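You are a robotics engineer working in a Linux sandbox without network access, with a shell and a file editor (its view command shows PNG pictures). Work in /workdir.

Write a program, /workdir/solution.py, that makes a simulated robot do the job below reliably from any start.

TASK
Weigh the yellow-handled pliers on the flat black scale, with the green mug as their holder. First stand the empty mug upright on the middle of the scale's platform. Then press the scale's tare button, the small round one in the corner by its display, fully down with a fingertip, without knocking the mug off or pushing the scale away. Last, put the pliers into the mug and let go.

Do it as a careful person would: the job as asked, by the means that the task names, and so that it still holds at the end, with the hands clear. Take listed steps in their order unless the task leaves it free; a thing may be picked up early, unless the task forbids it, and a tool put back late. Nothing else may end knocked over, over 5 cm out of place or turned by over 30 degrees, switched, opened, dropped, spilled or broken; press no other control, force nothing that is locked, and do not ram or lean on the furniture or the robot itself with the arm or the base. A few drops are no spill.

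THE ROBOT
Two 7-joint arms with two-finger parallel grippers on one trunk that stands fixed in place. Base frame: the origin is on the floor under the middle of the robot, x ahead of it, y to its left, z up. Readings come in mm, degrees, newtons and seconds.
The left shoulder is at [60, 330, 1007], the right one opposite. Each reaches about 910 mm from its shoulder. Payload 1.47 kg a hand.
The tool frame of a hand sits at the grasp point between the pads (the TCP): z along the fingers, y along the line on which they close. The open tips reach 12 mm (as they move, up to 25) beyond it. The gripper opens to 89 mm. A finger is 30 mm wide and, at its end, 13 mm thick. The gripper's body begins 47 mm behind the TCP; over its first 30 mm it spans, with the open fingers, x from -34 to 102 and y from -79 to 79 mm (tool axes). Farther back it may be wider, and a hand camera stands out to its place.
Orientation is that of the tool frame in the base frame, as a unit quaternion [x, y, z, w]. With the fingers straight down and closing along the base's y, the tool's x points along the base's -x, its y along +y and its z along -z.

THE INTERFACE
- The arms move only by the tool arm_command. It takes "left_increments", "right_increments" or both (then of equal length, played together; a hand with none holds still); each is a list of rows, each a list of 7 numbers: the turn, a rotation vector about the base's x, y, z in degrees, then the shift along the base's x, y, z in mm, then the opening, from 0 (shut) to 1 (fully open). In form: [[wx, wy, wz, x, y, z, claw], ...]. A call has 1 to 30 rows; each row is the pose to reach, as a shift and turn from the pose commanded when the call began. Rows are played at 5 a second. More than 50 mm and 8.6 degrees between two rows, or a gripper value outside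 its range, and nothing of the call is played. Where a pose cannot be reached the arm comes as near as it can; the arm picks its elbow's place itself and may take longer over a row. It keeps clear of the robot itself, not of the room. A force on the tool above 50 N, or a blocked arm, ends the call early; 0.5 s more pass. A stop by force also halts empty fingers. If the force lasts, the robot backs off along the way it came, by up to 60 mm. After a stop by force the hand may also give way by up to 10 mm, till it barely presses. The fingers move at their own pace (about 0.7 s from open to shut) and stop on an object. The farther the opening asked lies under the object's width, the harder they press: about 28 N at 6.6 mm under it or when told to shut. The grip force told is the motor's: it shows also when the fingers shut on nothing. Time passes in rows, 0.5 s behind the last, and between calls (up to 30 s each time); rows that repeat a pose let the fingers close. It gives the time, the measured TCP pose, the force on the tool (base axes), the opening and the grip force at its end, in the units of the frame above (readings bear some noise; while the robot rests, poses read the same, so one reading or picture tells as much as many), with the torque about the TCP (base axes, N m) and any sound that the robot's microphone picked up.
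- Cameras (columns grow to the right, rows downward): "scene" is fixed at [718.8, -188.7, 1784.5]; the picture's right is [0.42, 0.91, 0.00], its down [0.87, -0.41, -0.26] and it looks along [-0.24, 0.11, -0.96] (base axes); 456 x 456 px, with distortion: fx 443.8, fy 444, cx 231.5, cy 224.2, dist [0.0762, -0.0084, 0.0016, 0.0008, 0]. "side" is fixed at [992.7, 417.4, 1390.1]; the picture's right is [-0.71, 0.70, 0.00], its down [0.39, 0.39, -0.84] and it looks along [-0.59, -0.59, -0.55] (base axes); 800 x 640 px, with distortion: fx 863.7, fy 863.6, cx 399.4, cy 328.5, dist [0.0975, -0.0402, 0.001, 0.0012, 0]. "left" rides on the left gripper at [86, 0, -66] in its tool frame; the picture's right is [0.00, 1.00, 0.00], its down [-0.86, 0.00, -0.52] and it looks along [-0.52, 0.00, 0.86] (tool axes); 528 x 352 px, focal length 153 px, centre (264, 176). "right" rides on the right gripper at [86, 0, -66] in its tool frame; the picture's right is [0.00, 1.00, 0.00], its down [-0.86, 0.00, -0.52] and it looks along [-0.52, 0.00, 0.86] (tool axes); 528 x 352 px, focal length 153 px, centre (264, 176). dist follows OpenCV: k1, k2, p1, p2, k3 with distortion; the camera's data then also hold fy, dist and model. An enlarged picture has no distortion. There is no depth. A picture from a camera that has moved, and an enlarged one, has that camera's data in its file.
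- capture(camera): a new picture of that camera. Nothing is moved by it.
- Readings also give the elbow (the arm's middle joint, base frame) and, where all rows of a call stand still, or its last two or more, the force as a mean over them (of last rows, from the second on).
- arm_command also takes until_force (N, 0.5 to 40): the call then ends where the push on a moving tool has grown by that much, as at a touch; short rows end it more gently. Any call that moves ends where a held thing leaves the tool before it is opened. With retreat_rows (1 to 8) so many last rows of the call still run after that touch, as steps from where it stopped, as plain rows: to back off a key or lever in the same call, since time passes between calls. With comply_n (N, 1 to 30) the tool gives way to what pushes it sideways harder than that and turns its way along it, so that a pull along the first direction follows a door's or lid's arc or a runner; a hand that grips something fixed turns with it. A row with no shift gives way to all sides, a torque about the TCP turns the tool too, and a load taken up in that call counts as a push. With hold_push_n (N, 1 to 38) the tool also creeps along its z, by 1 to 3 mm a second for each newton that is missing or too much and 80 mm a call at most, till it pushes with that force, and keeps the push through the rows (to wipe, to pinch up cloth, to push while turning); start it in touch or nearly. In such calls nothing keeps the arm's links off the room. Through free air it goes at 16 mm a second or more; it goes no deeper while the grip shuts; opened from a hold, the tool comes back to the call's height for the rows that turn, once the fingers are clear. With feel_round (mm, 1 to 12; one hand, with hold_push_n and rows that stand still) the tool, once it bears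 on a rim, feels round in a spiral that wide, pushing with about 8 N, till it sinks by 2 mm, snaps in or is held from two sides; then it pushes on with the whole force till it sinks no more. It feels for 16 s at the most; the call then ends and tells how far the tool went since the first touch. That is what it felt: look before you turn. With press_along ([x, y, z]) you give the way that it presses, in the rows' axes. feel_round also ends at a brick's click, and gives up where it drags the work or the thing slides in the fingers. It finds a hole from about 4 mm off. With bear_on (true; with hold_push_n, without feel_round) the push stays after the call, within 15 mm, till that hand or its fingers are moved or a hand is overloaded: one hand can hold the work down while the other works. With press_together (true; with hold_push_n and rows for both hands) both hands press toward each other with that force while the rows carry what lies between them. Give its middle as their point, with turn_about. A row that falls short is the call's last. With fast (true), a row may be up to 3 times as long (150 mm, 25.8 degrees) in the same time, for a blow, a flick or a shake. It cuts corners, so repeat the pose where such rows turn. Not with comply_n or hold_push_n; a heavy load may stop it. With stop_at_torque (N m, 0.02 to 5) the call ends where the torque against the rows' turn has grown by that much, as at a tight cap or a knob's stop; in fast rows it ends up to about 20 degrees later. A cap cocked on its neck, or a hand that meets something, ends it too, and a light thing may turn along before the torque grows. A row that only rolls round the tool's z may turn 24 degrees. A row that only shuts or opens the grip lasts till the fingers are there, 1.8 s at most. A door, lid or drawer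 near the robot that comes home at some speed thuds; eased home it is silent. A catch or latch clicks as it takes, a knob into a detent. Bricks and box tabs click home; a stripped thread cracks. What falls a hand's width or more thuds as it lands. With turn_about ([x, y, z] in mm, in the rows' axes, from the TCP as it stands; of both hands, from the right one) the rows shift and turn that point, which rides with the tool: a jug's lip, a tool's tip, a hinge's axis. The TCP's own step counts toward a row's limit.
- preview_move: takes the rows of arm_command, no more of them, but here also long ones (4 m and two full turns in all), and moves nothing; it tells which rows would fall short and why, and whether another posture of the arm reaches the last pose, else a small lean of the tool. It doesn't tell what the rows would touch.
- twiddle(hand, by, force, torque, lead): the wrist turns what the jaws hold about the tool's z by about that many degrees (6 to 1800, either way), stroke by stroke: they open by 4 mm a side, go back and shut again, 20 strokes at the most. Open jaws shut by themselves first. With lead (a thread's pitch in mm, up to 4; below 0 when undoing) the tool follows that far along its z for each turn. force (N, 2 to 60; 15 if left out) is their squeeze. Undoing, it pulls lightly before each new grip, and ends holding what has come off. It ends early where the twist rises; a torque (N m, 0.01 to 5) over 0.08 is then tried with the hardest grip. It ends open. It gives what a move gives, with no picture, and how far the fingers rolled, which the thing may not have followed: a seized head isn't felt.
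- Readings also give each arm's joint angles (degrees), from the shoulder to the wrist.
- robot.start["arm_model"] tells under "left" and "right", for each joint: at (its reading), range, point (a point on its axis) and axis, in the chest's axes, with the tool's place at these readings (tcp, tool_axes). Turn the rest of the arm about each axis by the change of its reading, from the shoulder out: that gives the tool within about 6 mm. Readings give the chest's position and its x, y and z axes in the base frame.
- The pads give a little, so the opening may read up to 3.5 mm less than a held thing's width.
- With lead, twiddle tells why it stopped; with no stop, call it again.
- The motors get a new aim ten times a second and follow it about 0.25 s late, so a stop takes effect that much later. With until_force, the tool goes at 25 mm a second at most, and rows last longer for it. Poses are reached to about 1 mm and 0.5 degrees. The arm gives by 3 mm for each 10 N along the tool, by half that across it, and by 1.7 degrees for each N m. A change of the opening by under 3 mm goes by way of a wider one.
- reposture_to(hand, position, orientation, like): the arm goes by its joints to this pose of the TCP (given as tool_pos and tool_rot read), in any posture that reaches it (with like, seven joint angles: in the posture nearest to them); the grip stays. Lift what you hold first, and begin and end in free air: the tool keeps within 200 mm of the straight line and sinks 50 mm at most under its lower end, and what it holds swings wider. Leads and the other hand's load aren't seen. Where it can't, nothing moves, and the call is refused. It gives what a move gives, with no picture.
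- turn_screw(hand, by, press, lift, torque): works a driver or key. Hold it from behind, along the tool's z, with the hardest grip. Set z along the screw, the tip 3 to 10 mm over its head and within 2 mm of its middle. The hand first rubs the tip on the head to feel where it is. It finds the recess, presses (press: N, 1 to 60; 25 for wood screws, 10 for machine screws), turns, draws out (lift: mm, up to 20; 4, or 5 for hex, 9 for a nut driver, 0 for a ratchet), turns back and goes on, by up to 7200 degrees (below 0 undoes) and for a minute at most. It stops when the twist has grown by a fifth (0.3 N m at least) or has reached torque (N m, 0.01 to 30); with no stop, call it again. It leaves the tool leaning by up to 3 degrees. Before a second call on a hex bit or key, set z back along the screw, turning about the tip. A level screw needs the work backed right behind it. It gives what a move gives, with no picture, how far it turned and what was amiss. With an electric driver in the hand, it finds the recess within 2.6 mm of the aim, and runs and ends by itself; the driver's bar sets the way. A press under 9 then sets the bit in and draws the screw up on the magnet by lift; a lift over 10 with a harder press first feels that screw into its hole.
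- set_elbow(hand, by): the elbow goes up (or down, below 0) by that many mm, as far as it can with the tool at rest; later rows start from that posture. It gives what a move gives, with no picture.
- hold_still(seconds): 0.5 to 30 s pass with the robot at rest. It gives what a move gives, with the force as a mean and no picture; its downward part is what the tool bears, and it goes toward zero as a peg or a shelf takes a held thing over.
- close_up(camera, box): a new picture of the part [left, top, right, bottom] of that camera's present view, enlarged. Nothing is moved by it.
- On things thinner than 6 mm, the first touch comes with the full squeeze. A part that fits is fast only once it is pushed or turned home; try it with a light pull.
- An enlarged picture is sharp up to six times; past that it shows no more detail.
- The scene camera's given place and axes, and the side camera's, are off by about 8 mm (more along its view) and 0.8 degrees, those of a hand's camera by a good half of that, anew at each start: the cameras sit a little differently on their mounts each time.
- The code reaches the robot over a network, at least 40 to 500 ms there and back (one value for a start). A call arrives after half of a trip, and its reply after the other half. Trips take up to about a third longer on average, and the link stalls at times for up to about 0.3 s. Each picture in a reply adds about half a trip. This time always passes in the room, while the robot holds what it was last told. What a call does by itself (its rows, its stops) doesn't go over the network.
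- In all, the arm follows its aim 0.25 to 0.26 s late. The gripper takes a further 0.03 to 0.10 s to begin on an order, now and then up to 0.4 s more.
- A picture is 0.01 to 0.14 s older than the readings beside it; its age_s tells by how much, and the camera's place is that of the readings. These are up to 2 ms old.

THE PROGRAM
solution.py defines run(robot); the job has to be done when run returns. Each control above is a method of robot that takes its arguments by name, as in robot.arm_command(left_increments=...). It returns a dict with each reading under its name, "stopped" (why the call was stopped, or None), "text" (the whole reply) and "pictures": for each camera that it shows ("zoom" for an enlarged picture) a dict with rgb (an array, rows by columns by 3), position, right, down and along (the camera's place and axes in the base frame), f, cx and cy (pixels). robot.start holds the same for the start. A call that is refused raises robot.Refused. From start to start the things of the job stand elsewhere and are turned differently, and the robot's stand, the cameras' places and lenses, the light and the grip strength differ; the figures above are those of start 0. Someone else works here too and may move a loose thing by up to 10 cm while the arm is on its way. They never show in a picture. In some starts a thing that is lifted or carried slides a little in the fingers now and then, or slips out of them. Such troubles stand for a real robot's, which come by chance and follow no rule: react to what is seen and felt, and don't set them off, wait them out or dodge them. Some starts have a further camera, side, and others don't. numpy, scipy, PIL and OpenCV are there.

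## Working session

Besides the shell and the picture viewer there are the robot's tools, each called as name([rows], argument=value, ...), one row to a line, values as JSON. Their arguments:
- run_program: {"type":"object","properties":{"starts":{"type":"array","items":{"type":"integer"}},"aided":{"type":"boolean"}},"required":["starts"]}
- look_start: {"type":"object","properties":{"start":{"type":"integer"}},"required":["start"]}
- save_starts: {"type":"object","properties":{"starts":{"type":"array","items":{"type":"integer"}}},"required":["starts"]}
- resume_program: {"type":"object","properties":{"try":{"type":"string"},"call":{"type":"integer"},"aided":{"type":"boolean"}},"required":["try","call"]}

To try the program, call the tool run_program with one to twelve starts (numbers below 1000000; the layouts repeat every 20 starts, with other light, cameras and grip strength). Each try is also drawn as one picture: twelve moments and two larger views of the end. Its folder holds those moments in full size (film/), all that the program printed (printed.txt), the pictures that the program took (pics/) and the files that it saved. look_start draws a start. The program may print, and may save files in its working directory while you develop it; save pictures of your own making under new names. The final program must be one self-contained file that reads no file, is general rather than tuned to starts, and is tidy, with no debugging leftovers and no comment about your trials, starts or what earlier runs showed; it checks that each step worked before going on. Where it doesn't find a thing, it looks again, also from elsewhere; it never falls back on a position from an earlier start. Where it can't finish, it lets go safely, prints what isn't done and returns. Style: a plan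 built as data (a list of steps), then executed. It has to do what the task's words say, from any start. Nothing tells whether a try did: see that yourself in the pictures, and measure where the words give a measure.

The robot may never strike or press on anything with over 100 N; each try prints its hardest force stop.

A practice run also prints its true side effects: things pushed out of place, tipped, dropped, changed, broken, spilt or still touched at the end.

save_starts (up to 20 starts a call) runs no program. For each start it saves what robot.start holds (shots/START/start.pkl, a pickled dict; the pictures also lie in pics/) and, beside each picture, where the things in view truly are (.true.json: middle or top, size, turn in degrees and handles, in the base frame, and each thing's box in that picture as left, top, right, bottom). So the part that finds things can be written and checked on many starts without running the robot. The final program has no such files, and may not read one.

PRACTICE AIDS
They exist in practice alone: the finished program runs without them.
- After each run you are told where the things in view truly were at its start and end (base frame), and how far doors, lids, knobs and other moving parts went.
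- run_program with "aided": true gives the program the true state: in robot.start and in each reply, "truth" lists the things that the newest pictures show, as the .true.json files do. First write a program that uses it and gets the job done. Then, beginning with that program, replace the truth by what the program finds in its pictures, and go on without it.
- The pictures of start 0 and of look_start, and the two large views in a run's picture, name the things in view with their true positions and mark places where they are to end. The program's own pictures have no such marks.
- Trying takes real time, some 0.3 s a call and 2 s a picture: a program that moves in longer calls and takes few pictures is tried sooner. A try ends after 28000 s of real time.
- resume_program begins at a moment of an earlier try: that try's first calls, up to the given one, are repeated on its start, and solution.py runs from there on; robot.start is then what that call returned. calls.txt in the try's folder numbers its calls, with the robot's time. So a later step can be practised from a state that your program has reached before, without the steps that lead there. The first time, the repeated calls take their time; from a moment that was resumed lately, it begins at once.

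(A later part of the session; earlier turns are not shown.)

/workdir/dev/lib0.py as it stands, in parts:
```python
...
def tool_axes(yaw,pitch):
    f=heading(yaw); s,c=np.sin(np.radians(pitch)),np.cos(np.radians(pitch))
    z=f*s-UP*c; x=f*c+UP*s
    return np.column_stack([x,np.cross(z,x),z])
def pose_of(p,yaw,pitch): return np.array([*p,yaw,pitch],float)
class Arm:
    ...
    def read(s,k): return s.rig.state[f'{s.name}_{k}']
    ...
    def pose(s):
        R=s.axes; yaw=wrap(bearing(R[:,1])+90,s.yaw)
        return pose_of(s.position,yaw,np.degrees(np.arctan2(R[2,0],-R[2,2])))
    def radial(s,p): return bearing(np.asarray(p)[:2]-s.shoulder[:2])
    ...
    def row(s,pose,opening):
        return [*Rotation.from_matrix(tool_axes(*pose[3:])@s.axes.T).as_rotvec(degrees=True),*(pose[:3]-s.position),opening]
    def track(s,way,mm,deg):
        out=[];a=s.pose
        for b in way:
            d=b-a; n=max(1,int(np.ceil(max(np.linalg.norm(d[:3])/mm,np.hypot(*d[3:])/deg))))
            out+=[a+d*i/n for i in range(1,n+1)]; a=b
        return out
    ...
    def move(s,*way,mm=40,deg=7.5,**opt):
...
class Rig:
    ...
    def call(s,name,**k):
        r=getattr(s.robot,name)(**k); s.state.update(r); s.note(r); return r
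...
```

run_program(starts=[14,13,6,12], aided=true)

```text
start 14: the program ran to its end; ended at 127 s after 84 calls; force stops 0; side effects: none; picture: runs/004_start14/film.png
truly, at the start (base frame, mm): mug middle [868.0, -53.0, 847.0], turned -177.0 degrees; kitchen scale pan top [580.0, 68.0, 818.0], turned 0.0 degrees; kitchen scale tare button middle [635.0, -36.0, 819.0], slid to -0.0 (shut 0.0, open 2.0); pliers middle [581.0, -313.0, 808.0], turned -165.0 degrees; duct tape roll middle [532.0, -174.0, 825.0], turned -52.0 degrees; pliers handle middle [565.0, -293.0, 809.0], turned to 0.0 degrees (shut 0.0, open 28.0); kitchen scale middle [580.0, 50.0, 809.0], turned 0.0 degrees; roller wheel middle [558.0, -439.0, 816.0], turned to -0.2 degrees (shut 0.0, open 360.0)
truly, at the end (base frame, mm): mug middle [571.0, 70.0, 865.0], turned -168.0 degrees; kitchen scale pan top [580.0, 68.0, 818.0], turned 0.0 degrees; kitchen scale tare button middle [635.0, -36.0, 819.0], slid to -0.0 (shut 0.0, open 2.0); pliers middle [579.0, -316.0, 808.0], turned -164.0 degrees; roller wheel middle [558.0, -439.0, 816.0], turned to -0.2 degrees (shut 0.0, open 360.0); seam roller middle [519.0, -501.0, 812.0], turned -122.0 degrees; pliers handle middle [563.0, -296.0, 809.0], turned to 0.0 degrees (shut 0.0, open 28.0); tape release button middle [596.0, -582.0, 817.0], slid to -0.0 (shut 0.0, open 3.0); tape measure middle [573.0, -609.0, 817.0], turned -21.0 degrees; duct tape roll middle [532.0, -174.0, 825.0], turned -52.0 degrees; pencil middle [325.0, -655.0, 804.0], turned -98.0 degrees; tape strip middle [699.0, -460.0, 800.0], turned -86.0 degrees; measuring tape middle [657.0, -669.0, 817.0], slid to 50.0 (shut 0.0, open 50.0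); kitchen scale middle [580.0, 50.0, 809.0], turned 0.0 degrees; paint brush middle [260.0, -680.0, 808.0], turned 94.0 degrees; eraser middle [375.0, -730.0, 806.0], turned -65.0 degrees
truly, parts that move: kitchen scale tare button slides from 0 (shut) to 2 (open) mm: -0 at the start, -0 to 1.7 on the way, -0 at the end; pliers handle turns from 0 (shut) to 28 (open) degrees: 0 at the start, 0 to 0 on the way, 0 at the end; roller wheel turns from 0 (shut) to 360 (open) degrees: -0.2 at the start, -0.2 to -0.2 on the way, -0.2 at the end; tape release button slides from 0 (shut) to 3 (open) mm: -0 at the start, -0 to -0 on the way, -0 at the end; measuring tape slides from 0 (shut) to 50 (open) mm: 50 at the start, 50 to 50 on the way, 50 at the end
 changed by as much as was asked; the commanded pose now  [('heard', 'click')]
weigh [0.71, 0.72, 2.34] [0.01, -0.01, -0.02] 0.1 21.6
1.7
r 64.8 [635. -36. 971. -62.   0.] err [ 0.6 -2.6 -0.5 -0.1 -0. ] q [171 -62 -96  60 -63  98 114] F [-0.6, -0.4, 0.2] gap 0.1  []
grip 1 88.9 0.0 [-0.9, -0.5, 0.4] None
r 71.5 [ 447. -431. 1117.   75.   30.] err [-2.5  1.8  0.6 -0.2  0.1] q [ 97 -93 -39 104 -53 115 -33] F [0.3, 0.7, 0.0] gap 88.9  []
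right hand would fall short: row 7, 8 (row 7: joint 7 at its end (1 is at the shoulder); short by 1.0 mm and 20.0 degrees; another posture of the arm reaches the last pose)
r 80.8 [ 542. -314.  903. -165.    0.] err [ 2.3  1.2 -0.2  0.2 -0. ] q [ 128  -12 -124  119  -11   54  175] F [0.2, 0.9, -0.7] gap 88.9  []
grip 0.85 76.3 0.2 [-0.5, 0.8, -1.2] None
r 83.9 [ 542. -314.  848. -165.    0.] err [-1.7 -1.3 -0.4  0.2 -0. ] q [ 144  -14 -141  123  -12   45  175] F [0.0, -0.4, -0.2] gap 76.3  []
r 86.0 [ 542. -314.  823. -165.    0.] err [-1.7 -1.  -0.3  0.1  0.2] q [ 154  -16 -152  124  -11   41  174] F [0.1, -0.1, 0.3] gap 76.3  []
grip 0.5 58.2 27.6 [0.4, 1.1, 0.7] None
r 90.6 [ 542. -314.  893. -165.    0.] err [ 0.4 -0.4 -4.  -0.3  0.1] q [ 147   -9 -144  120   -7   51  172] F [0.4, 0.8, -0.2] gap 44.8 stopped in row 8 (right hand): the held thing left the tool; the commanded pose is now the measured one []
weigh [0.06, 0.03, 0.14] [0.0, -0.01, 0.0] 44.8 0.1
([579.0, -316.0, 808.0], -164.0, 0)
right hand would fall short: row 9 (row 9: joint 1 at its end (1 is at the shoulder); short by 44.0 mm and 287.0 degrees; another posture of the arm reaches the last pose)
r 104.5 [ 604.   84. 1053.   37.   75.] err [ 0.2  2.1  1.3 -0.4 -0.2] q [ 150  -40 -103  108 -145   25  110] F [-0.4, 0.3, 0.2] gap 44.8  []
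weigh [-0.03, -0.18, -0.03] [0.04, 0.0, 0.01] 44.8 0.1
([579.0, -316.0, 808.0], -164.0, 0)
r 114.6 [594.  77. 938.  37.  75.] err [-2.   1.5 -0.2 -0.  -0.1] q [ 151  -53 -108  116 -164   36  118] F [0.1, -0.6, 0.5] gap 44.8  []
weigh [-0.07, -0.05, -0.05] [-0.02, 0.0, 0.0] 44.8 0.0
([579.0, -316.0, 808.0], -164.0, 0)
grip 0.8 70.7 0.0 [-0.7, -0.2, -0.4] None
grip 1 88.6 0.1 [-0.4, 0.8, -0.8] None
r 121.5 [539.  38. 955.  37.  75.] err [-1.2  1.  -0.6  0.   0. ] q [ 137  -47  -97  131 -164   39  122] F [0.7, 0.3, 0.6] gap 88.6  []
r 125.9 [ 447. -431. 1117.   75.   30.] err [ 3.5  1.2 -1.7 -0.1  0. ] q [ 114  -27 -124   72 -172  -90   91] F [0.0, -1.3, -1.0] gap 88.6  []
END ([579.0, -316.0, 808.0], -164.0, 0) [ 9.6  5.9 95. ]

start 13: the program ran to its end; ended at 137 s after 88 calls; force stops 0; side effects: none; picture: runs/004_start13/film.png
truly, at the start (base frame, mm): mug middle [620.0, 600.0, 847.0], turned -76.0 degrees; kitchen scale pan top [362.0, 458.0, 818.0], turned 45.0 degrees; kitchen scale tare button middle [474.0, 424.0, 819.0], slid to -0.0 (shut 0.0, open 2.0); pliers middle [596.0, 158.0, 808.0], turned -151.0 degrees; kitchen scale middle [375.0, 446.0, 809.0], turned 45.0 degrees; duct tape roll middle [499.0, 254.0, 825.0], turned -7.0 degrees; pliers handle middle [576.0, 174.0, 809.0], turned to 0.0 degrees (shut 0.0, open 28.0)
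truly, at the end (base frame, mm): mug middle [352.0, 442.0, 865.0], turned -120.0 degrees; kitchen scale pan top [362.0, 458.0, 818.0], turned 45.0 degrees; kitchen scale tare button middle [474.0, 424.0, 819.0], slid to -0.0 (shut 0.0, open 2.0); pliers middle [368.0, 473.0, 905.0], turned 54.0 degrees; pliers handle middle [382.0, 445.0, 915.0], turned to 7.9 degrees (shut 0.0, open 28.0); kitchen scale middle [375.0, 446.0, 809.0], turned 45.0 degrees; oil dish middle [516.0, -367.0, 820.0], turned -45.0 degrees; paint brush middle [665.0, -297.0, 808.0], turned 139.0 degrees; pencil middle [693.0, -233.0, 804.0], turned -53.0 degrees; glue bottle middle [584.0, -491.0, 887.0], turned -35.0 degrees; beeswax block middle [647.0, -399.0, 811.0], turned -33.0 degrees
truly, parts that move: kitchen scale tare button slides from 0 (shut) to 2 (open) mm: -0 at the start, -0 to 1.5 on the way, -0 at the end; pliers handle turns from 0 (shut) to 28 (open) degrees: 0 at the start, 0 to 7.9 on the way, 7.9 at the end; roller wheel turns from 0 (shut) to 360 (open) degrees: -0.2 at the start, -0.2 to -0.2 on the way, -0.2 at the end; tape release button slides from 0 (shut) to 3 (open) mm: -0 at the start, -0 to -0 on the way, -0 at the end; measuring tape slides from 0 (shut) to 50 (open) mm: 44 at the start, 44 to 44 on the way, 44 at the end
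  62 -28] F [0.7, -0.7, -0.1] gap 0.1  []
grip 1 88.7 0.1 [-0.2, 0.1, -0.4] None
l 87.2 [ 343.  613. 1117.  -83.   30.] err [ 0.6  1.3  0.2  0.  -0. ] q [  -8    5  -52   88   23  111 -140] F [0.0, -0.8, -1.0] gap 88.7  []
every row is in reach
l 92.2 [ 558.  147.  903. -151.    0.] err [-0.7 -1.9  0.3  0.4  0.1] q [  26   15   -7  108    2   56 -131] F [-0.2, 1.3, 0.5] gap 88.7  []
grip 0.85 75.4 0.1 [-0.4, 0.6, -0.2] None
l 95.5 [ 558.  147.  848. -151.    0.] err [-0.1  0.4  1.  -0.   0.1] q [  28   19   -9  112    4   48 -134] F [-0.4, -0.1, 0.6] gap 75.4  []
l 97.8 [ 558.  147.  823. -151.    0.] err [ 1.9 -0.3 -0.2 -0.   0.1] q [  28   22   -9  112    4   45 -134] F [-0.6, -0.2, 1.0] gap 75.4  []
grip 0.5 57.7 24.0 [-0.5, -0.7, 0.6] None
l 102.4 [ 558.  147.  893. -151.    0.] err [-0.9  0.6 -0.1 -0.  -0.2] q [  28   15   -8  110    3   54 -133] F [0.4, -0.1, -1.5] gap 57.7  []
weigh [0.19, 0.1, -1.88] [-0.01, 0.05, 0.02] 57.7 23.5
([594.0, 159.0, 879.0], -151.0, 1)
left hand would fall short: row 8 (row 8: the arm would meet the robot's body; short by 54.0 mm and 31.0 degrees; another posture of the arm reaches the last pose)
l 117.0 [ 379.  465. 1053.   23.   75.] err [-0.6  0.5  0.4  0.1 -0.1] q [   8  -89  -53  178 -115   33   66] F [-0.4, -0.5, -2.6] gap 57.7  []
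weigh [0.03, 0.01, -1.81] [-0.04, 0.02, 0.02] 57.7 23.3
([379.0, 475.0, 1013.0], 24.0, 75)
l 125.8 [368. 461. 938.  23.  75.] err [ 6.3  3.  59.1  0.1 -0.2] q [ -15  -59  -17  173 -166   10  152] F [0.2, -0.6, -1.6] gap 57.7  [('left hand out of reach, approached as far as the arm can', "row 1 (row 1: the arm would meet the robot's body; short by 27.0 mm and 0.0 degrees)")]
weigh [-0.2, -0.03, -2.05] [-0.01, 0.02, -0.02] 57.7 23.9
([374.0, 473.0, 957.0], 26.0, 75)
grip 0.8 71.3 0.0 [0.9, 0.2, -0.2] None
grip 1 88.5 0.0 [0.2, -0.7, -0.5] None
l 131.6 [ 312.  437. 1015.   23.   75.] err [ 62.2  26.4 -18.1   0.    0. ] q [ -15  -59  -17  173 -166   10  152] F [-0.5, -0.4, 0.6] gap 88.5  [('left hand out of reach, approached as far as the arm can', "row 1 (row 1: the arm would meet the robot's body; short by 15.0 mm and 0.0 degrees)")]
l 136.2 [ 343.  613. 1117.  -83.   30.] err [  6.  -32.   -6.2  20.9   9. ] q [  83  -36 -112   73 -174  -94   84] F [1.0, -0.2, 0.1] gap 88.5  [('left hand out of reach, approached as far as the arm can', 'row 17 (row 17: joint 5, 6 at its end (1 is at the shoulder); short by 12.0 mm and 8.0 degrees)')]
END ([368.0, 473.0, 905.0], 54.0, 80) [-0.8  0.6 95. ]

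start 6: the program crashed; ended at 74 s after 49 calls; force stops 0; side effects: none; picture: runs/004_start6/film.png
truly, at the start (base frame, mm): mug middle [882.0, 44.0, 847.0], turned 69.0 degrees; kitchen scale pan top [580.0, 168.0, 818.0], turned 0.0 degrees; kitchen scale tare button middle [635.0, 64.0, 819.0], slid to -0.0 (shut 0.0, open 2.0); pliers middle [530.0, -240.0, 808.0], turned -37.0 degrees; duct tape roll middle [532.0, -74.0, 825.0], turned -52.0 degrees; pliers handle middle [524.0, -265.0, 809.0], turned to 0.0 degrees (shut 0.0, open 28.0); kitchen scale middle [580.0, 150.0, 809.0], turned 0.0 degrees
truly, at the end (base frame, mm): mug middle [832.0, 86.0, 847.0], turned -25.0 degrees; kitchen scale pan top [580.0, 168.0, 818.0], turned 0.0 degrees; kitchen scale tare button middle [635.0, 64.0, 819.0], slid to -0.0 (shut 0.0, open 2.0); pliers middle [530.0, -240.0, 808.0], turned -37.0 degrees; kitchen scale middle [580.0, 150.0, 809.0], turned 0.0 degrees; duct tape roll middle [532.0, -74.0, 825.0], turned -52.0 degrees; tape strip middle [705.0, -68.0, 800.0], turned -87.0 degrees; pliers handle middle [524.0, -265.0, 809.0], turned to 0.0 degrees (shut 0.0, open 28.0)
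truly, parts that move: kitchen scale tare button slides from 0 (shut) to 2 (open) mm: -0 at the start, -0 to -0 on the way, -0 at the end; pliers handle turns from 0 (shut) to 28 (open) degrees: 0 at the start, 0 to 0 on the way, 0 at the end; roller wheel turns from 0 (shut) to 360 (open) degrees: -0.2 at the start, -0.2 to -0.2 on the way, -0.2 at the end; tape release button slides from 0 (shut) to 3 (open) mm: -0 at the start, -0 to -0 on the way, -0 at the end; measuring tape slides from 0 (shut) to 50 (open) mm: 44 at the start, 44 to 50 on the way, 50 at the end
.  44.  60.] err [166.5 -88.3 -15.2  -3.2   0.3] q [ 162  -87  -97   77 -121   29   41] F [0.0, 1.6, 0.2] gap 44.7 stopped in row 7 (right hand): the held thing left the tool; the commanded pose is now the measured one []
weigh [0.01, -0.19, -0.04] [0.03, 0.0, -0.01] 44.7 0.1
([832.0, 86.0, 847.0], -25.0, 0) (array([814.8,  94.1, 895. ]), np.float64(-25.144785630678946)) [580.0, 168.0, 818.0]
r 60.3 [580. 168. 893.  44.  60.] err [ 1.   0.  -0.  -0.2  0.1] q [ 161  -85  -95  103 -140   44   67] F [0.6, -0.6, -0.4] gap 44.7  []
weigh [0.26, 0.19, -0.18] [-0.02, -0.01, 0.0] 44.7 0.0
grip 1 88.8 0.0 [-0.2, 0.0, 0.2] None
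r 65.2 [537. 126. 927.  44.  60.] err [-2.5 -0.6 -1.2  0.  -0.1] q [ 151  -80  -91  118 -137   49   70] F [0.2, -0.6, 0.0] gap 88.8  []
PUT ([832.0, 86.0, 847.0], -25.0, 0) [234.8 -73.9  77. ]
r 68.3 [635.  64. 971. -62.   0.] err [-52.1  31.8  -6.3  57.1  32.3] q [175 -64 -90  87 -96  88  87] F [-0.6, 0.1, 0.3] gap 88.8  [('right hand out of reach, approached as far as the arm can', 'row 10 (row 10: joint 1 at its end (1 is at the shoulder); short by 7.0 mm and 8.0 degrees)')]
grip 0 0.0 21.8 [-0.2, 1.0, 0.2] None
r 71.1 [635.  64. 856. -62.   0.] err [-50.9  30.4 108.7  56.7  32.3] q [175 -64 -91  87 -96  88  87] F [0.3, -0.1, 0.3] gap 0.0  [('right hand out of reach, approached as far as the arm can', 'row 1 (row 1: joint 1 at its end (1 is at the shoulder); short by 13.0 mm and 7.0 degrees)')]
Traceback (most recent call last):
  File "solution.py", line 113, in run
    try: job(rig)
         ~~~^^^^^
  File "solution.py", line 162, in job
    a.move(pose_of(btn+14*UP,yaw,0),mm=1,until_force=7); a.weigh(); rig.shot(a.name,'btn_down'); print(T['kitchen scale tare button']['now'])
    ~~~~~~^^^^^^^^^^^^^^^^^^^^^^^^^^^^^^^^^^^^^^^^^^^^^
  File "solution.py", line 48, in move
    r=s.rig.call('arm_command',**{s.name+'_increments':[s.row(p,s.opening) for p in part]},**opt)
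  File "solution.py", line 70, in call
    r=getattr(s.robot,name)(**k); s.state.update(r); s.note(r); return r
Refused: row 1 steps farther than a row can; nothing moved

start 12: the program ran to its end; ended at 147 s after 100 calls; force stops 0; side effects: none; picture: runs/004_start12/film.png
truly, at the start (base frame, mm): mug middle [857.0, 35.0, 847.0], turned 132.0 degrees; kitchen scale pan top [580.0, 118.0, 818.0], turned 0.0 degrees; kitchen scale tare button middle [635.0, 14.0, 819.0], slid to -0.0 (shut 0.0, open 2.0); pliers middle [581.0, -253.0, 808.0], turned 10.0 degrees; kitchen scale middle [580.0, 100.0, 809.0], turned 0.0 degrees; duct tape roll middle [532.0, -124.0, 825.0], turned -52.0 degrees; pliers handle middle [595.0, -275.0, 809.0], turned to 0.0 degrees (shut 0.0, open 28.0)
truly, at the end (base frame, mm): mug middle [849.0, 83.0, 847.0], turned 157.0 degrees; kitchen scale pan top [580.0, 118.0, 818.0], turned 0.0 degrees; kitchen scale tare button middle [635.0, 14.0, 819.0], slid to -0.0 (shut 0.0, open 2.0); pliers middle [600.0, -171.0, 809.0], turned 27.0 degrees; seam roller middle [519.0, -451.0, 812.0], turned -122.0 degrees; roller wheel middle [558.0, -389.0, 816.0], turned to -0.2 degrees (shut 0.0, open 360.0); tape release button middle [596.0, -532.0, 817.0], slid to -0.0 (shut 0.0, open 3.0); tape measure middle [573.0, -559.0, 817.0], turned -21.0 degrees; pencil middle [325.0, -605.0, 804.0], turned -98.0 degrees; tape strip middle [699.0, -410.0, 800.0], turned -86.0 degrees; pliers handle middle [620.0, -187.0, 809.0], turned to -0.0 degrees (shut 0.0, open 28.0); duct tape roll middle [532.0, -122.0, 825.0], turned -52.0 degrees; kitchen scale middle [580.0, 100.0, 809.0], turned 0.0 degrees;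 eraser middle [375.0, -680.0, 806.0], turned -65.0 degrees; paint brush middle [260.0, -630.0, 808.0], turned 94.0 degrees
truly, parts that move: kitchen scale tare button slides from 0 (shut) to 2 (open) mm: -0 at the start, -0 to 2 on the way, -0 at the end; pliers handle turns from 0 (shut) to 28 (open) degrees: 0 at the start, 0 to 0 on the way, -0 at the end; roller wheel turns from 0 (shut) to 360 (open) degrees: -0.2 at the start, -0.2 to -0.2 on the way, -0.2 at the end; tape release button slides from 0 (shut) to 3 (open) mm: -0 at the start, -0 to -0 on the way, -0 at the end; measuring tape slides from 0 (shut) to 50 (open) mm: 44 at the start, 44 to 50 on the way, 44 at the end
0.06, -0.06, -0.02] 0.1 22.1
2.0
l 95.7 [635.  14. 971. -62.   0.] err [ 0.   1.1 -8.1  0.  -0.2] q [175 -66 -93  56 -68 100  -8] F [0.4, 0.6, -1.0] gap 0.1  [('left hand out of reach, approached as far as the arm can', 'row 4 (row 4: joint 1 at its end (1 is at the shoulder); short by 8.0 mm and 0.0 degrees)')]
grip 1 88.8 0.2 [0.6, 0.5, -0.4] None
l 100.8 [ 459.  359. 1117.  -63.   30.] err [-0.2 -2.7 -3.7  0.4  0. ] q [ 94 -88 -44 116 -53 100 -17] F [0.7, -0.3, 0.0] gap 88.8  []
every row is in reach
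r 104.2 [ 620. -255.  903.   10.    0.] err [ 1.3 -0.  -1.1 -0.  -0.4] q [ 51  32 -53  97  28  64 -20] F [-0.4, 0.0, 0.5] gap 88.9  []
grip 0.85 76.0 0.1 [0.2, -0.5, -1.0] None
r 106.8 [ 620. -255.  848.   10.    0.] err [-2.5 -0.8 -0.5 -0.   0.1] q [ 49  35 -49 102  31  56 -23] F [-0.7, -1.1, -0.5] gap 76.0  []
r 108.4 [ 620. -255.  823.   10.    0.] err [ 0.5 -0.4  0.7 -0.   0.1] q [ 48  38 -48 102  34  54 -24] F [0.2, 0.4, 0.2] gap 76.0  []
grip 0.5 58.2 27.7 [0.2, 0.5, 0.3] None
r 111.7 [ 620. -255.  893.   10.    0.] err [-0.1  0.3  0.5 -0.  -0.1] q [ 50  32 -51  99  28  62 -20] F [-0.1, -0.1, -0.7] gap 58.2  []
weigh [0.01, -0.11, -1.99] [0.0, -0.08, 0.0] 58.2 27.9
([580.0, -253.0, 878.0], 10.0, 0)
right hand would fall short: row 4 (row 4: the arm is stretched; short by 19.0 mm and 3.0 degrees; no clear posture reaches the last pose from here)
r 115.8 [ 882.   83. 1035.   27.   75.] err [-192.7 -243.6  -55.3  -11.9  -55. ] q [ 56  30 -51  93  31  49 -18] F [-0.9, 1.4, -0.2] gap 44.9 stopped in row 10 (right hand): the held thing left the tool; the commanded pose is now the measured one [('heard', 'thud')]
weigh [0.12, 0.02, -0.09] [-0.03, -0.01, -0.01] 44.9 0.0
([600.0, -171.0, 809.0], 27.0, 1)
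r 135.6 [871.  78. 920.  27.  75.] err [-5.9 -6.2  2.3 -0.2 -1.8] q [ 29  88  -5  21  25  -2 -19] F [0.4, 0.1, -0.3] gap 44.9  [('right hand out of reach, approached as far as the arm can', 'row 16 (row 16: the arm is stretched; short by 6.0 mm and 1.0 degrees)')]
weigh [0.21, 0.07, -0.15] [0.03, -0.01, 0.02] 44.9 0.0
([600.0, -171.0, 809.0], 27.0, 1)
grip 0.8 70.9 0.0 [-0.7, 0.3, 0.7] None
grip 1 88.7 0.1 [-0.2, -0.3, 1.2] None
r 141.8 [805.  42. 940.  27.  73.] err [ 0.1 -1.8  1.2 -0.1  0. ] q [   0   80   78   65   32  -39 -100] F [0.6, -0.1, 0.4] gap 88.7  []
r 147.3 [ 454. -397. 1117.   76.   30.] err [ 1.  -1.6 -2.3 -0.1  0.1] q [ -39  -13   10  109   31   91 -107] F [0.1, -0.2, 0.2] gap 88.7  []
END ([600.0, -171.0, 809.0], 27.0, 1) [286.5 -42.5  77. ]
```

```bash
cd /workdir; for s in 14 6 12; do echo == $s; sed -n '7,/^PUT/p' runs/004_start$s/printed.txt | sed 's/np.float64//g; s/the commanded pose.*\[/[/; s/the force on the tool changed.*asked/FORCE/' | cut -c1-200; done; python3 - <<'E'
import pickle
for s in(14,6,12,13):
    L=pickle.load(open(f'runs/004_start{s}/log.pkl','rb'))
    print(s,' '.join(f"{i}:{l['cam'][0]}:{l['tag']}" for i,l in enumerate(L) if i>16))
E
```

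```text
== 14
[(14, 'right', array([887. , -51.9, 888.7,  23.6,  45. ]), 11, 4, 6)]
every row is in reach
r 26.5 [842. -72. 938.  24.  45.] err [-0.9  0.5 -1.7  0.1 -0.2] q [ 172  -58 -139   65  -51   24   19] F [-0.1, 0.3, -0.1] gap 88.9  []
r 29.9 [887. -52. 889.  24.  45.] err [-9.3 -4.5 10.4  0.2  0.1] q [ 175  -82 -107   41  -83   40   16] F [0.0, 0.2, -0.9] gap 88.9  [('right hand out of reach, approached as far as the arm can', 'row
grip 0.5 78.4 27.7 [0.6, -0.8, 2.4] None
r 33.0 [887. -52. 929.  24.  45.] err [ -8.6  -4.5 -28.2   0.3  -0.2] q [175 -86 -96  39 -94  45  16] F [0.4, -0.5, -3.6] gap 78.4  [('right hand out of reach, approached as far as the arm can', 'row 
weigh [-0.15, -0.06, -2.71] [-0.01, 0.01, -0.01] 78.4 27.7
([869.0, -53.0, 850.0], -178.0, 0)
r 38.4 [580.  68. 929.  37.  45.] err [ 2.   3.2  0.8 -0.1  0.1] q [ 149  -71  -91  111 -110   52   58] F [-0.2, 0.3, -2.6] gap 78.4  []
weigh [0.12, 0.25, -2.96] [-0.03, -0.01, 0.0] 78.4 26.4
([573.0, 73.0, 877.0], -166.0, 0) (array([591.5,  77.3, 924. ]), (-167.0053832080835)) [580.0, 68.0, 818.0]
r 43.5 [580.  68. 901.  37.  45.] err [-0.6 -1.7 16.1 -0.1  0.2] q [ 148  -72  -91  113 -112   51   58] F [1.4, 0.8, -2.3] gap 78.1 stopped in row 10 (right hand): FORCE; []
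weigh [-0.1, 0.05, -3.13] [-0.05, -0.03, -0.03] 78.1 24.6
grip 1 89.0 0.1 [0.1, -0.1, 0.0] None
r 48.3 [540.  37. 966.  37.  45.] err [-0.2 -0.5 -0.7 -0.   0.1] q [ 138  -68  -83  122 -105   54   58] F [0.2, 0.7, 0.0] gap 89.0  []
PUT ([571.0, 70.0, 865.0], -168.0, 0) [ 9.6  5.9 95. ]
== 6
[(22, 'right', array([875.3,  26.2, 880.5,  38.6,  60. ]), 16, 4, 14)]
every row is in reach
r 25.4 [828. -12. 916.  39.  60.] err [-0.7  0.7  1.3  0.  -0.3] q [ 175  -61 -142   73  -25   -1  -13] F [0.4, 0.6, 0.4] gap 88.8  []
r 28.6 [875.  26. 881.  39.  60.] err [-14.2 -11.9  10.2   0.1  -0.1] q [ 175  -90 -102   44  -83   20    2] F [-0.2, -0.3, -0.5] gap 88.8  [('right hand out of reach, approached as far as the arm can
grip 0.5 78.5 28.2 [-0.6, -0.1, 1.1] None
r 31.1 [875.  26. 921.  39.  60.] err [-11.7 -12.6 -27.6  -0.   -0.2] q [175 -95 -89  43 -95  26   1] F [0.5, -1.8, -3.4] gap 78.5  [('right hand out of reach, approached as far as the arm can', 'row 
weigh [0.01, -0.03, -2.77] [-0.08, 0.05, 0.02] 78.5 28.1
([884.0, 46.0, 851.0], 69.0, 1)
r 35.1 [580. 168. 921.  44.  60.] err [166.5 -88.3 -15.2  -3.2   0.3] q [ 162  -87  -97   77 -121   29   41] F [0.0, 1.6, 0.2] gap 44.7 stopped in row 7 (right hand): the held thing left the tool; []
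weigh [0.01, -0.19, -0.04] [0.03, 0.0, -0.01] 44.7 0.1
([832.0, 86.0, 847.0], -25.0, 0) (array([814.8,  94.1, 895. ]), (-25.144785630678946)) [580.0, 168.0, 818.0]
r 60.3 [580. 168. 893.  44.  60.] err [ 1.   0.  -0.  -0.2  0.1] q [ 161  -85  -95  103 -140   44   67] F [0.6, -0.6, -0.4] gap 44.7  []
weigh [0.26, 0.19, -0.18] [-0.02, -0.01, 0.0] 44.7 0.0
grip 1 88.8 0.0 [-0.2, 0.0, 0.2] None
r 65.2 [537. 126. 927.  44.  60.] err [-2.5 -0.6 -1.2  0.  -0.1] q [ 151  -80  -91  118 -137   49   70] F [0.2, -0.6, 0.0] gap 88.8  []
PUT ([832.0, 86.0, 847.0], -25.0, 0) [234.8 -73.9  77. ]
== 12
[(17, 'left', array([869.7,  20.9, 888.7, -20.9,  45. ]), 11, 11, 6)]
every row is in reach
l 22.4 [823.  39. 938. -21.  45.] err [ 0.7  2.2  1.1  0.1 -0. ] q [ 173  -57 -136   66  -62   27   33] F [-0.3, -0.8, 0.2] gap 88.7  []
MUG MOVED [869.7  20.9 895. ] 131.98721249581666 (array([895.5,  64.7, 895. ]), (131.18592516570965))
l 27.0 [ 459.  359. 1117.  -63.   30.] err [-1.5  3.4  0.7 -0.2  0.1] q [ 72 -64 -53 118 -31  81 -37] F [-0.4, -0.1, -0.1] gap 88.7  []
[(12, 'left', array([895.5,  64.7, 889.3, -12.6,  50. ]), 7, 10, 6)]
every row is in reach
l 32.0 [843.  76. 934. -13.  50.] err [ 1.9 -3.6 -3.6  0.  -0.1] q [ 171  -60 -135   65  -80   27   51] F [0.1, -0.2, -0.4] gap 88.7  []
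l 35.8 [896.  65. 889. -13.  50.] err [-5.7 -0.5  6.  -0.1 -0.1] q [ 175  -88  -93   41 -113   44   35] F [-0.2, -0.6, 0.3] gap 88.7  [('left hand out of reach, approached as far as the arm can', 'row
MUG MOVED [895.5  64.7 895. ] 131.18592516570965 (array([896. ,  61.2, 895. ]), (128.99099404250546))
l 40.0 [ 459.  359. 1117.  -63.   30.] err [-2.3  1.1 -3.9  0.3  0.1] q [ 91 -86 -46 116 -50  97 -20] F [0.4, 0.6, -0.6] gap 88.7  []
[(12, 'left', array([896. ,  61.2, 889.3, -12.8,  50. ]), 8, 8, 6)]
every row is in reach
l 44.8 [844.  73. 934. -13.  50.] err [3.6 1.2 4.1 0.1 0.1] q [ 161  -79  -97   65 -111   48   47] F [-0.8, 0.1, 0.0] gap 88.7  []
l 48.1 [896.  61. 889. -13.  50.] err [-5.9  1.5  4.7 -0.5 -0.1] q [ 175  -90  -88   41 -117   46   33] F [0.4, 0.2, -0.6] gap 88.7  [('left hand out of reach, approached as far as the arm can', 'row 
grip 0.5 79.4 27.9 [-0.3, 0.9, 0.5] None
l 50.1 [896.  61. 929. -13.  50.] err [ -5.6   2.1 -32.3  -0.5  -0.1] q [ 175  -90  -88   41 -117   46   33] F [-0.4, -0.4, -3.5] gap 79.4  [('left hand out of reach, approached as far as the arm can'
weigh [0.08, -0.1, -2.93] [-0.03, -0.01, 0.0] 79.4 28.1
([884.0, 76.0, 852.0], 130.0, 0)
l 53.7 [580. 118. 929. -22.  50.] err [171.5 -29.1 -16.5   5.6   0.2] q [ 142  -83  -91   97 -123   53   57] F [-0.8, 0.9, -0.2] gap 44.4 stopped in row 8 (left hand): the held thing left the tool; []
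weigh [0.18, 0.12, 0.08] [0.02, 0.03, 0.02] 44.4 0.1
([849.0, 83.0, 847.0], 157.0, 0) (array([866.5,  75.5, 895. ]), (156.80140948635182)) [580.0, 118.0, 818.0]
l 76.0 [580. 118. 901. -22.  50.] err [-1.   0.   0.2 -0.1  0.1] q [ 116  -78  -88  136 -126   55   67] F [0.0, -0.2, -0.6] gap 44.4  []
weigh [-0.36, 0.06, -0.06] [0.03, 0.01, 0.04] 44.4 0.0
grip 1 88.9 0.1 [-0.8, -0.1, -0.3] None
l 80.4 [530. 138. 946. -22.  50.] err [ 0.1 -1.9 -0.6  0.  -0. ] q [ 106  -77  -78  145 -117   57   65] F [0.6, -0.3, 0.2] gap 88.9  []
PUT ([849.0, 83.0, 847.0], 157.0, 0) [286.5 -42.5  77. ]
14 17:r:mug_pre 18:r:mug_at 19:r:mug_held 20:r:mug_over 21:l:mug_over 22:r:mug_put 23:r:btn 24:r:btn_near 25:r:btn_down 26:r:tared 27:s:tared 28:r:pl_pre 29:r:pl_near 30:r:pl_at 31:r:pl_grip 32:r:pl_held 33:r:pl_over 34:l:pl_over 35:s:pl_over 36:r:pl_in 37:l:pl_in 38:r:done 39:s:done 40:l:done
6 17:r:mug_pre 18:r:mug_at 19:r:mug_held 20:r:mug_over 21:l:mug_over 22:r:mug_put 23:r:btn 24:r:btn_near
12 17:l:mug_pre 18:s:mug 19:l:mug_pre 20:l:mug_at 21:s:mug 22:l:mug_pre 23:l:mug_at 24:l:mug_held 25:l:mug_over 26:r:mug_over 27:l:mug_put 28:l:btn 29:l:btn_near 30:l:btn_down 31:l:tared 32:s:tared 33:r:pl_pre 34:r:pl_near 35:r:pl_at 36:r:pl_grip 37:r:pl_held 38:r:pl_over 39:l:pl_over 40:s:pl_over 41:r:pl_in 42:l:pl_in 43:r:done 44:s:done 45:l:done
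13 17:l:mug_pre 18:s:mug 19:l:mug_pre 20:l:mug_at 21:l:mug_held 22:l:mug_over 23:r:mug_over 24:l:mug_put 25:l:btn 26:l:btn_near 27:l:btn_down 28:l:tared 29:s:tared 30:l:pl_pre 31:l:pl_near 32:l:pl_at 33:l:pl_grip 34:l:pl_held 35:l:pl_over 36:s:pl_over 37:l:pl_in 38:l:done 39:s:done
```

```bash
cd /workdir; cat > dev/kin.py <<'E'
class Chain:
    def __init__(s,start,name):
        m=start['arm_model'][name]; A=np.array(start['chest axes'])
        s.points=np.array(m['point'])@A+start['chest position']; ax=np.array(m['axis'])@A; s.ax=ax/np.linalg.norm(ax,axis=1)[:,None]
        s.at=np.array(m['at']); s.tcp=np.array(m['tcp'])@A+start['chest position']; s.R=(np.array(m['tool_axes'])@A).T
        s.range=np.array(m['range']); s.sign=1 if name=='right' else -1
    def fk(s,q):
        T=Rotation.from_rotvec(s.ax*(q-s.at)[:,None],degrees=True).as_matrix()
        R=np.eye(3); t=np.zeros(3); P=np.empty((7,3)); A=np.empty((7,3))
        for i in range(7):
            P[i]=R@s.points[i]+t; A[i]=R@s.ax[i]; R=R@T[i]; t=P[i]-R@s.points[i]
        return R@s.tcp+t,R@s.R,P,A
    def ik(s,pose,q,rest=None,n=60):
        Rt=tool_axes(*pose[3:]); q=np.array(q,float)
        for k in range(n):
            p,R,P,A=s.fk(q)
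            e=np.r_[(pose[:3]-p)/300,Rotation.from_matrix(Rt@R.T).as_rotvec()]
            J=np.vstack([np.cross(A,p-P).T/300,A.T])
            Ji=J.T@np.linalg.inv(J@J.T+1e-4*np.eye(6)); d=np.degrees(Ji@e)
            if rest is not None and k<n-15: d+=.3*(np.eye(7)-Ji@J)@(np.array([0,0,1,0,0,0,0])*(rest-q))
            q=np.clip(q+d*min(1,15/abs(d).max()),*s.range.T)
            if rest is None and np.linalg.norm(e)<3e-4: break
        return q,np.linalg.norm(e)*300
E
cat > dev/exp2.py <<'E'
def run(robot):
    rig=Rig(robot); a=rig.arms['right']; C=Chain(robot.start,'right'); D=[]
    rig.arms['left'].move(pose_of([330,480,1150],-150,0))
    def repost(pose,j3=0):
        b=a.radial(pose); seed=np.array([b-j3,30,j3,90,0,50,b-pose[3]]); q,e=C.ik(pose,seed,seed)
        t=rig.state['time']; q0=np.array(a.read('joint angles'))
        path=np.array([C.fk(q0+(q-q0)*u)[0] for u in np.linspace(0,1,20)])
        try:
            r=rig.call('reposture_to',hand='right',position=list(pose[:3]),orientation=list(Rotation.from_matrix(tool_axes(*pose[3:])).as_quat()),like=list(q))
            a.yaw=pose[3]
            print('REP',q.astype(int),round(e,1),np.array(a.read('joint angles')).astype(int),round(r['time']-t,1),a.pose-pose,'low',int(path[:,2].min()),r['stopped'],[k for k in r if k not in robot.start and 'allow' not in k])
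        except robot.Refused as x: print('REFUSED',q.astype(int),x)
    def slow(*way,k=4,mm=25,deg=5):
        t=a.track(way,mm,deg); seq=[(a.pose,a.read('joint angles'),0,rig.state['time'])]
        while t:
            part,t=t[:k],t[k:]
            r=rig.call('arm_command',right_increments=[a.row(p,1) for p in part]); a.yaw=part[-1][3]
            seq.append((a.pose,a.read('joint angles'),len(part),r['time']))
        D.append(seq); print('  rows',np.array(seq[-1][1]).astype(int),a.pose-way[-1],[r[k][:80] for k in r if 'reach' in k])
    P=lambda *v: np.array(v,float)
    for j3 in(0,40):
        repost(P(840,-72,1010,20,55),j3); slow(P(905,-45,960,20,60)); slow(P(580,68,1030,37,60))
        for yaw in(-160,10,175):
            repost(P(540,-310,1030,yaw,0),j3); slow(P(540,-310,920,yaw,0)); slow(P(680,-200,960,20,0),P(680,-50,1000,25,75),P(600,90,1060,37,75))
    repost(P(540,-310,1030,0,0),40); slow(*[a.pose]*20)
    repost(P(540,-310,1030,0,0),-40); slow(*[a.pose]*20)
    pickle.dump((D,robot.start),open('ik.pkl','wb'))
E
cat dev/lib0.py dev/kin.py dev/exp2.py > solution.py
```

```text
(no output)
```

run_program(starts=[20], aided=true)

```text
start 20: the program ran to its end; ended at 190 s after 117 calls; force stops 0; side effects: none; picture: runs/005_start20/film.png
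truly, at the start (base frame, mm): mug middle [767.0, 13.0, 847.0], turned -127.0 degrees; kitchen scale pan top [580.0, 68.0, 818.0], turned 0.0 degrees; kitchen scale tare button middle [635.0, -36.0, 819.0], slid to -0.0 (shut 0.0, open 2.0); pliers middle [553.0, -356.0, 808.0], turned 172.0 degrees; duct tape roll middle [532.0, -174.0, 825.0], turned -52.0 degrees; kitchen scale middle [580.0, 50.0, 809.0], turned 0.0 degrees
truly, at the end (base frame, mm): mug middle [767.0, 13.0, 847.0], turned -127.0 degrees; kitchen scale pan top [580.0, 68.0, 818.0], turned 0.0 degrees; kitchen scale tare button middle [635.0, -36.0, 819.0], slid to -0.0 (shut 0.0, open 2.0); pliers middle [553.0, -356.0, 808.0], turned 172.0 degrees; pliers handle middle [546.0, -331.0, 809.0], turned to 0.0 degrees (shut 0.0, open 28.0); duct tape roll middle [532.0, -174.0, 825.0], turned -52.0 degrees; roller wheel middle [558.0, -439.0, 816.0], turned to -0.2 degrees (shut 0.0, open 360.0); seam roller middle [519.0, -501.0, 812.0], turned -122.0 degrees; tape strip middle [705.0, -168.0, 800.0], turned -87.0 degrees; tape strip middle [699.0, -460.0, 800.0], turned -86.0 degrees; tape release button middle [596.0, -582.0, 817.0], slid to -0.0 (shut 0.0, open 3.0); tape measure middle [573.0, -609.0, 817.0], turned -21.0 degrees; measuring tape middle [610.0, -651.0, 817.0], slid to 44.0 (shut 0.0, open 50.0); kitchen scale middle [580.0, 50.0, 809.0], turned 0.0 degrees; measuring tape middle [657.0, -669.0, 817.0], slid to 50.0 (shut 0.0, open 50.0)
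truly, parts that move: kitchen scale tare button slides from 0 (shut) to 2 (open) mm: -0 at the start, -0 to -0 on the way, -0 at the end; pliers handle turns from 0 (shut) to 28 (open) degrees: 0 at the start, 0 to 0 on the way, 0 at the end; roller wheel turns from 0 (shut) to 360 (open) degrees: -0.2 at the start, -0.2 to -0.2 on the way, -0.2 at the end; tape release button slides from 0 (shut) to 3 (open) mm: -0 at the start, -0 to -0 on the way, -0 at the end; measuring tape slides from 0 (shut) to 50 (open) mm: 50 at the start, 44 to 50 on the way, 50 at the end
1150. -150.    0.] err [-0.1  0.4 -0.5  0.   0.3] q [  28  -40  -33  113  -21  101 -153] F [0.1, -1.1, 0.2] gap 88.8  []
REP [18 42  0 75  6  6 -7] 0.0 [18 42  0 75  6  6 -8] 3.4 [-0.2 -0.5  0.  -0.1  0.1] low 1009 None []
  rows [18 68  0 40  5 10 -6] [ 0.6  0.2  3.3  0.1 -0. ] []
  rows [ 32  11   7 124  10 -16 -10] [-0.3 -0.5  0.8  0.1  0.2] []
REP [  2   0   0 106   0  73 162] 0.0 [ 14   0 -12 106   0  73 162] 4.2 [-0.1 -0.7 -0.1 -0.1  0.1] low 1004 None []
  rows [ 14   5 -12 119   1  56 161] [-0.1 -0.8 -0.5  0.1  0.1] []
  rows [ 27  20  14 120   8 -35 -10] [ 1.5  0.5 -0.6  0.1 -0.1] []
REP [  2   0   0 106   0  73  -7] 0.0 [  7   0  -4 106   0  73  -7] 3.7 [0.4 0.7 0.1 0.2 0.1] low 1008 None []
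  rows [  6   5  -4 119   0  55  -8] [ 0.   1.3 -0.6  0.2  0. ] []
  rows [ 20  21  23 120  12 -35 -16] [ 1.3 -0.7  1.1 -0.1 -0.1] []
REP [   2    0    0  106    0   73 -172] 0.0 [  -2    0    5  106    0   73 -172] 4.7 [ 0.3  0.4  0.1 -0.2 -0. ] low 1007 None []
  rows [  -2    4    5  119    0   56 -172] [-0.2  0.4  1.1  0.3 -0.1] []
  rows [  2  26  48 118  23 -38 -35] [-0.7 -0.4  0.4 -0.1  0. ] []
REP [ -8  51  39  69 -62  17  35] 0.0 [ -7  50  36  70 -58  15  34] 2.5 [ 0.  -0.8 -0.5  0.1 -0.1] low 1009 None []
  rows [  5  75  36  34 -54  17  20] [ 0.6  0.9  0.9  0.1 -0.1] []
  rows [   5   15   26  106 -115   -1  106] [-0.7  0.9  1.8 -0.2 -0.1] []
REP [-37   0  40 106   0  73 162] 0.0 [-12   0  15 106   0  73 162] 3.2 [ 0.1  0.5  0.1 -0.1  0. ] low 1029 None []
  rows [-11   5  14 119  -1  55 163] [ 0.2  0.2  0.3  0.1 -0.1] []
  rows [ 60  22 -28 120  -8 -35  16] [ 1.8  0.5 -0.3 -0.1  0.1] []
REP [-37   0  40 106   0  73  -7] 0.0 [-20   0  22 106   0  73  -7] 3.0 [ 0.  -0.1  0.4  0.3  0.2] low 1003 None []
  rows [-19   5  22 118  -2  56  -5] [ 0.1  0.5  0.8 -0.2 -0.1] []
  rows [ 40  19  -2 120   1 -35   0] [ 0.   0.4 -0.8  0.1 -0. ] []
REP [ -37    0   40  106    0   73 -172] 0.0 [ -15    0   17  106    0   73 -172] 4.9 [ 0.1  0.3 -1.  -0.  -0.2] low 1014 None []
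  rows [ -14    4   17  119   -1   55 -171] [-0.5 -0.3  0.5 -0.2 -0.1] []
  rows [ 19  21  24 120  12 -36 -17] [-1.6  0.5  0.4  0.2 -0.1] []
REP [-37   0  40 106   0  73   2] 0.0 [-25   0  27 106   0  73   2] 3.0 [ 0.  -0.5  0.  -0.1 -0. ] low 1018 None []
  rows [-25   0  27 106   0  73   2] [ 0.2  0.5 -0.2  0.1  0. ] []
REP [ 42   0 -40 106   0  73   2] 0.0 [-25   0  27 106   0  73   2] 2.1 [ 0.3  0.  -0.2  0.   0. ] low 1029 None []
  rows [-25   0  27 106   0  73   2] [0. 0. 0. 0. 0.] []
```

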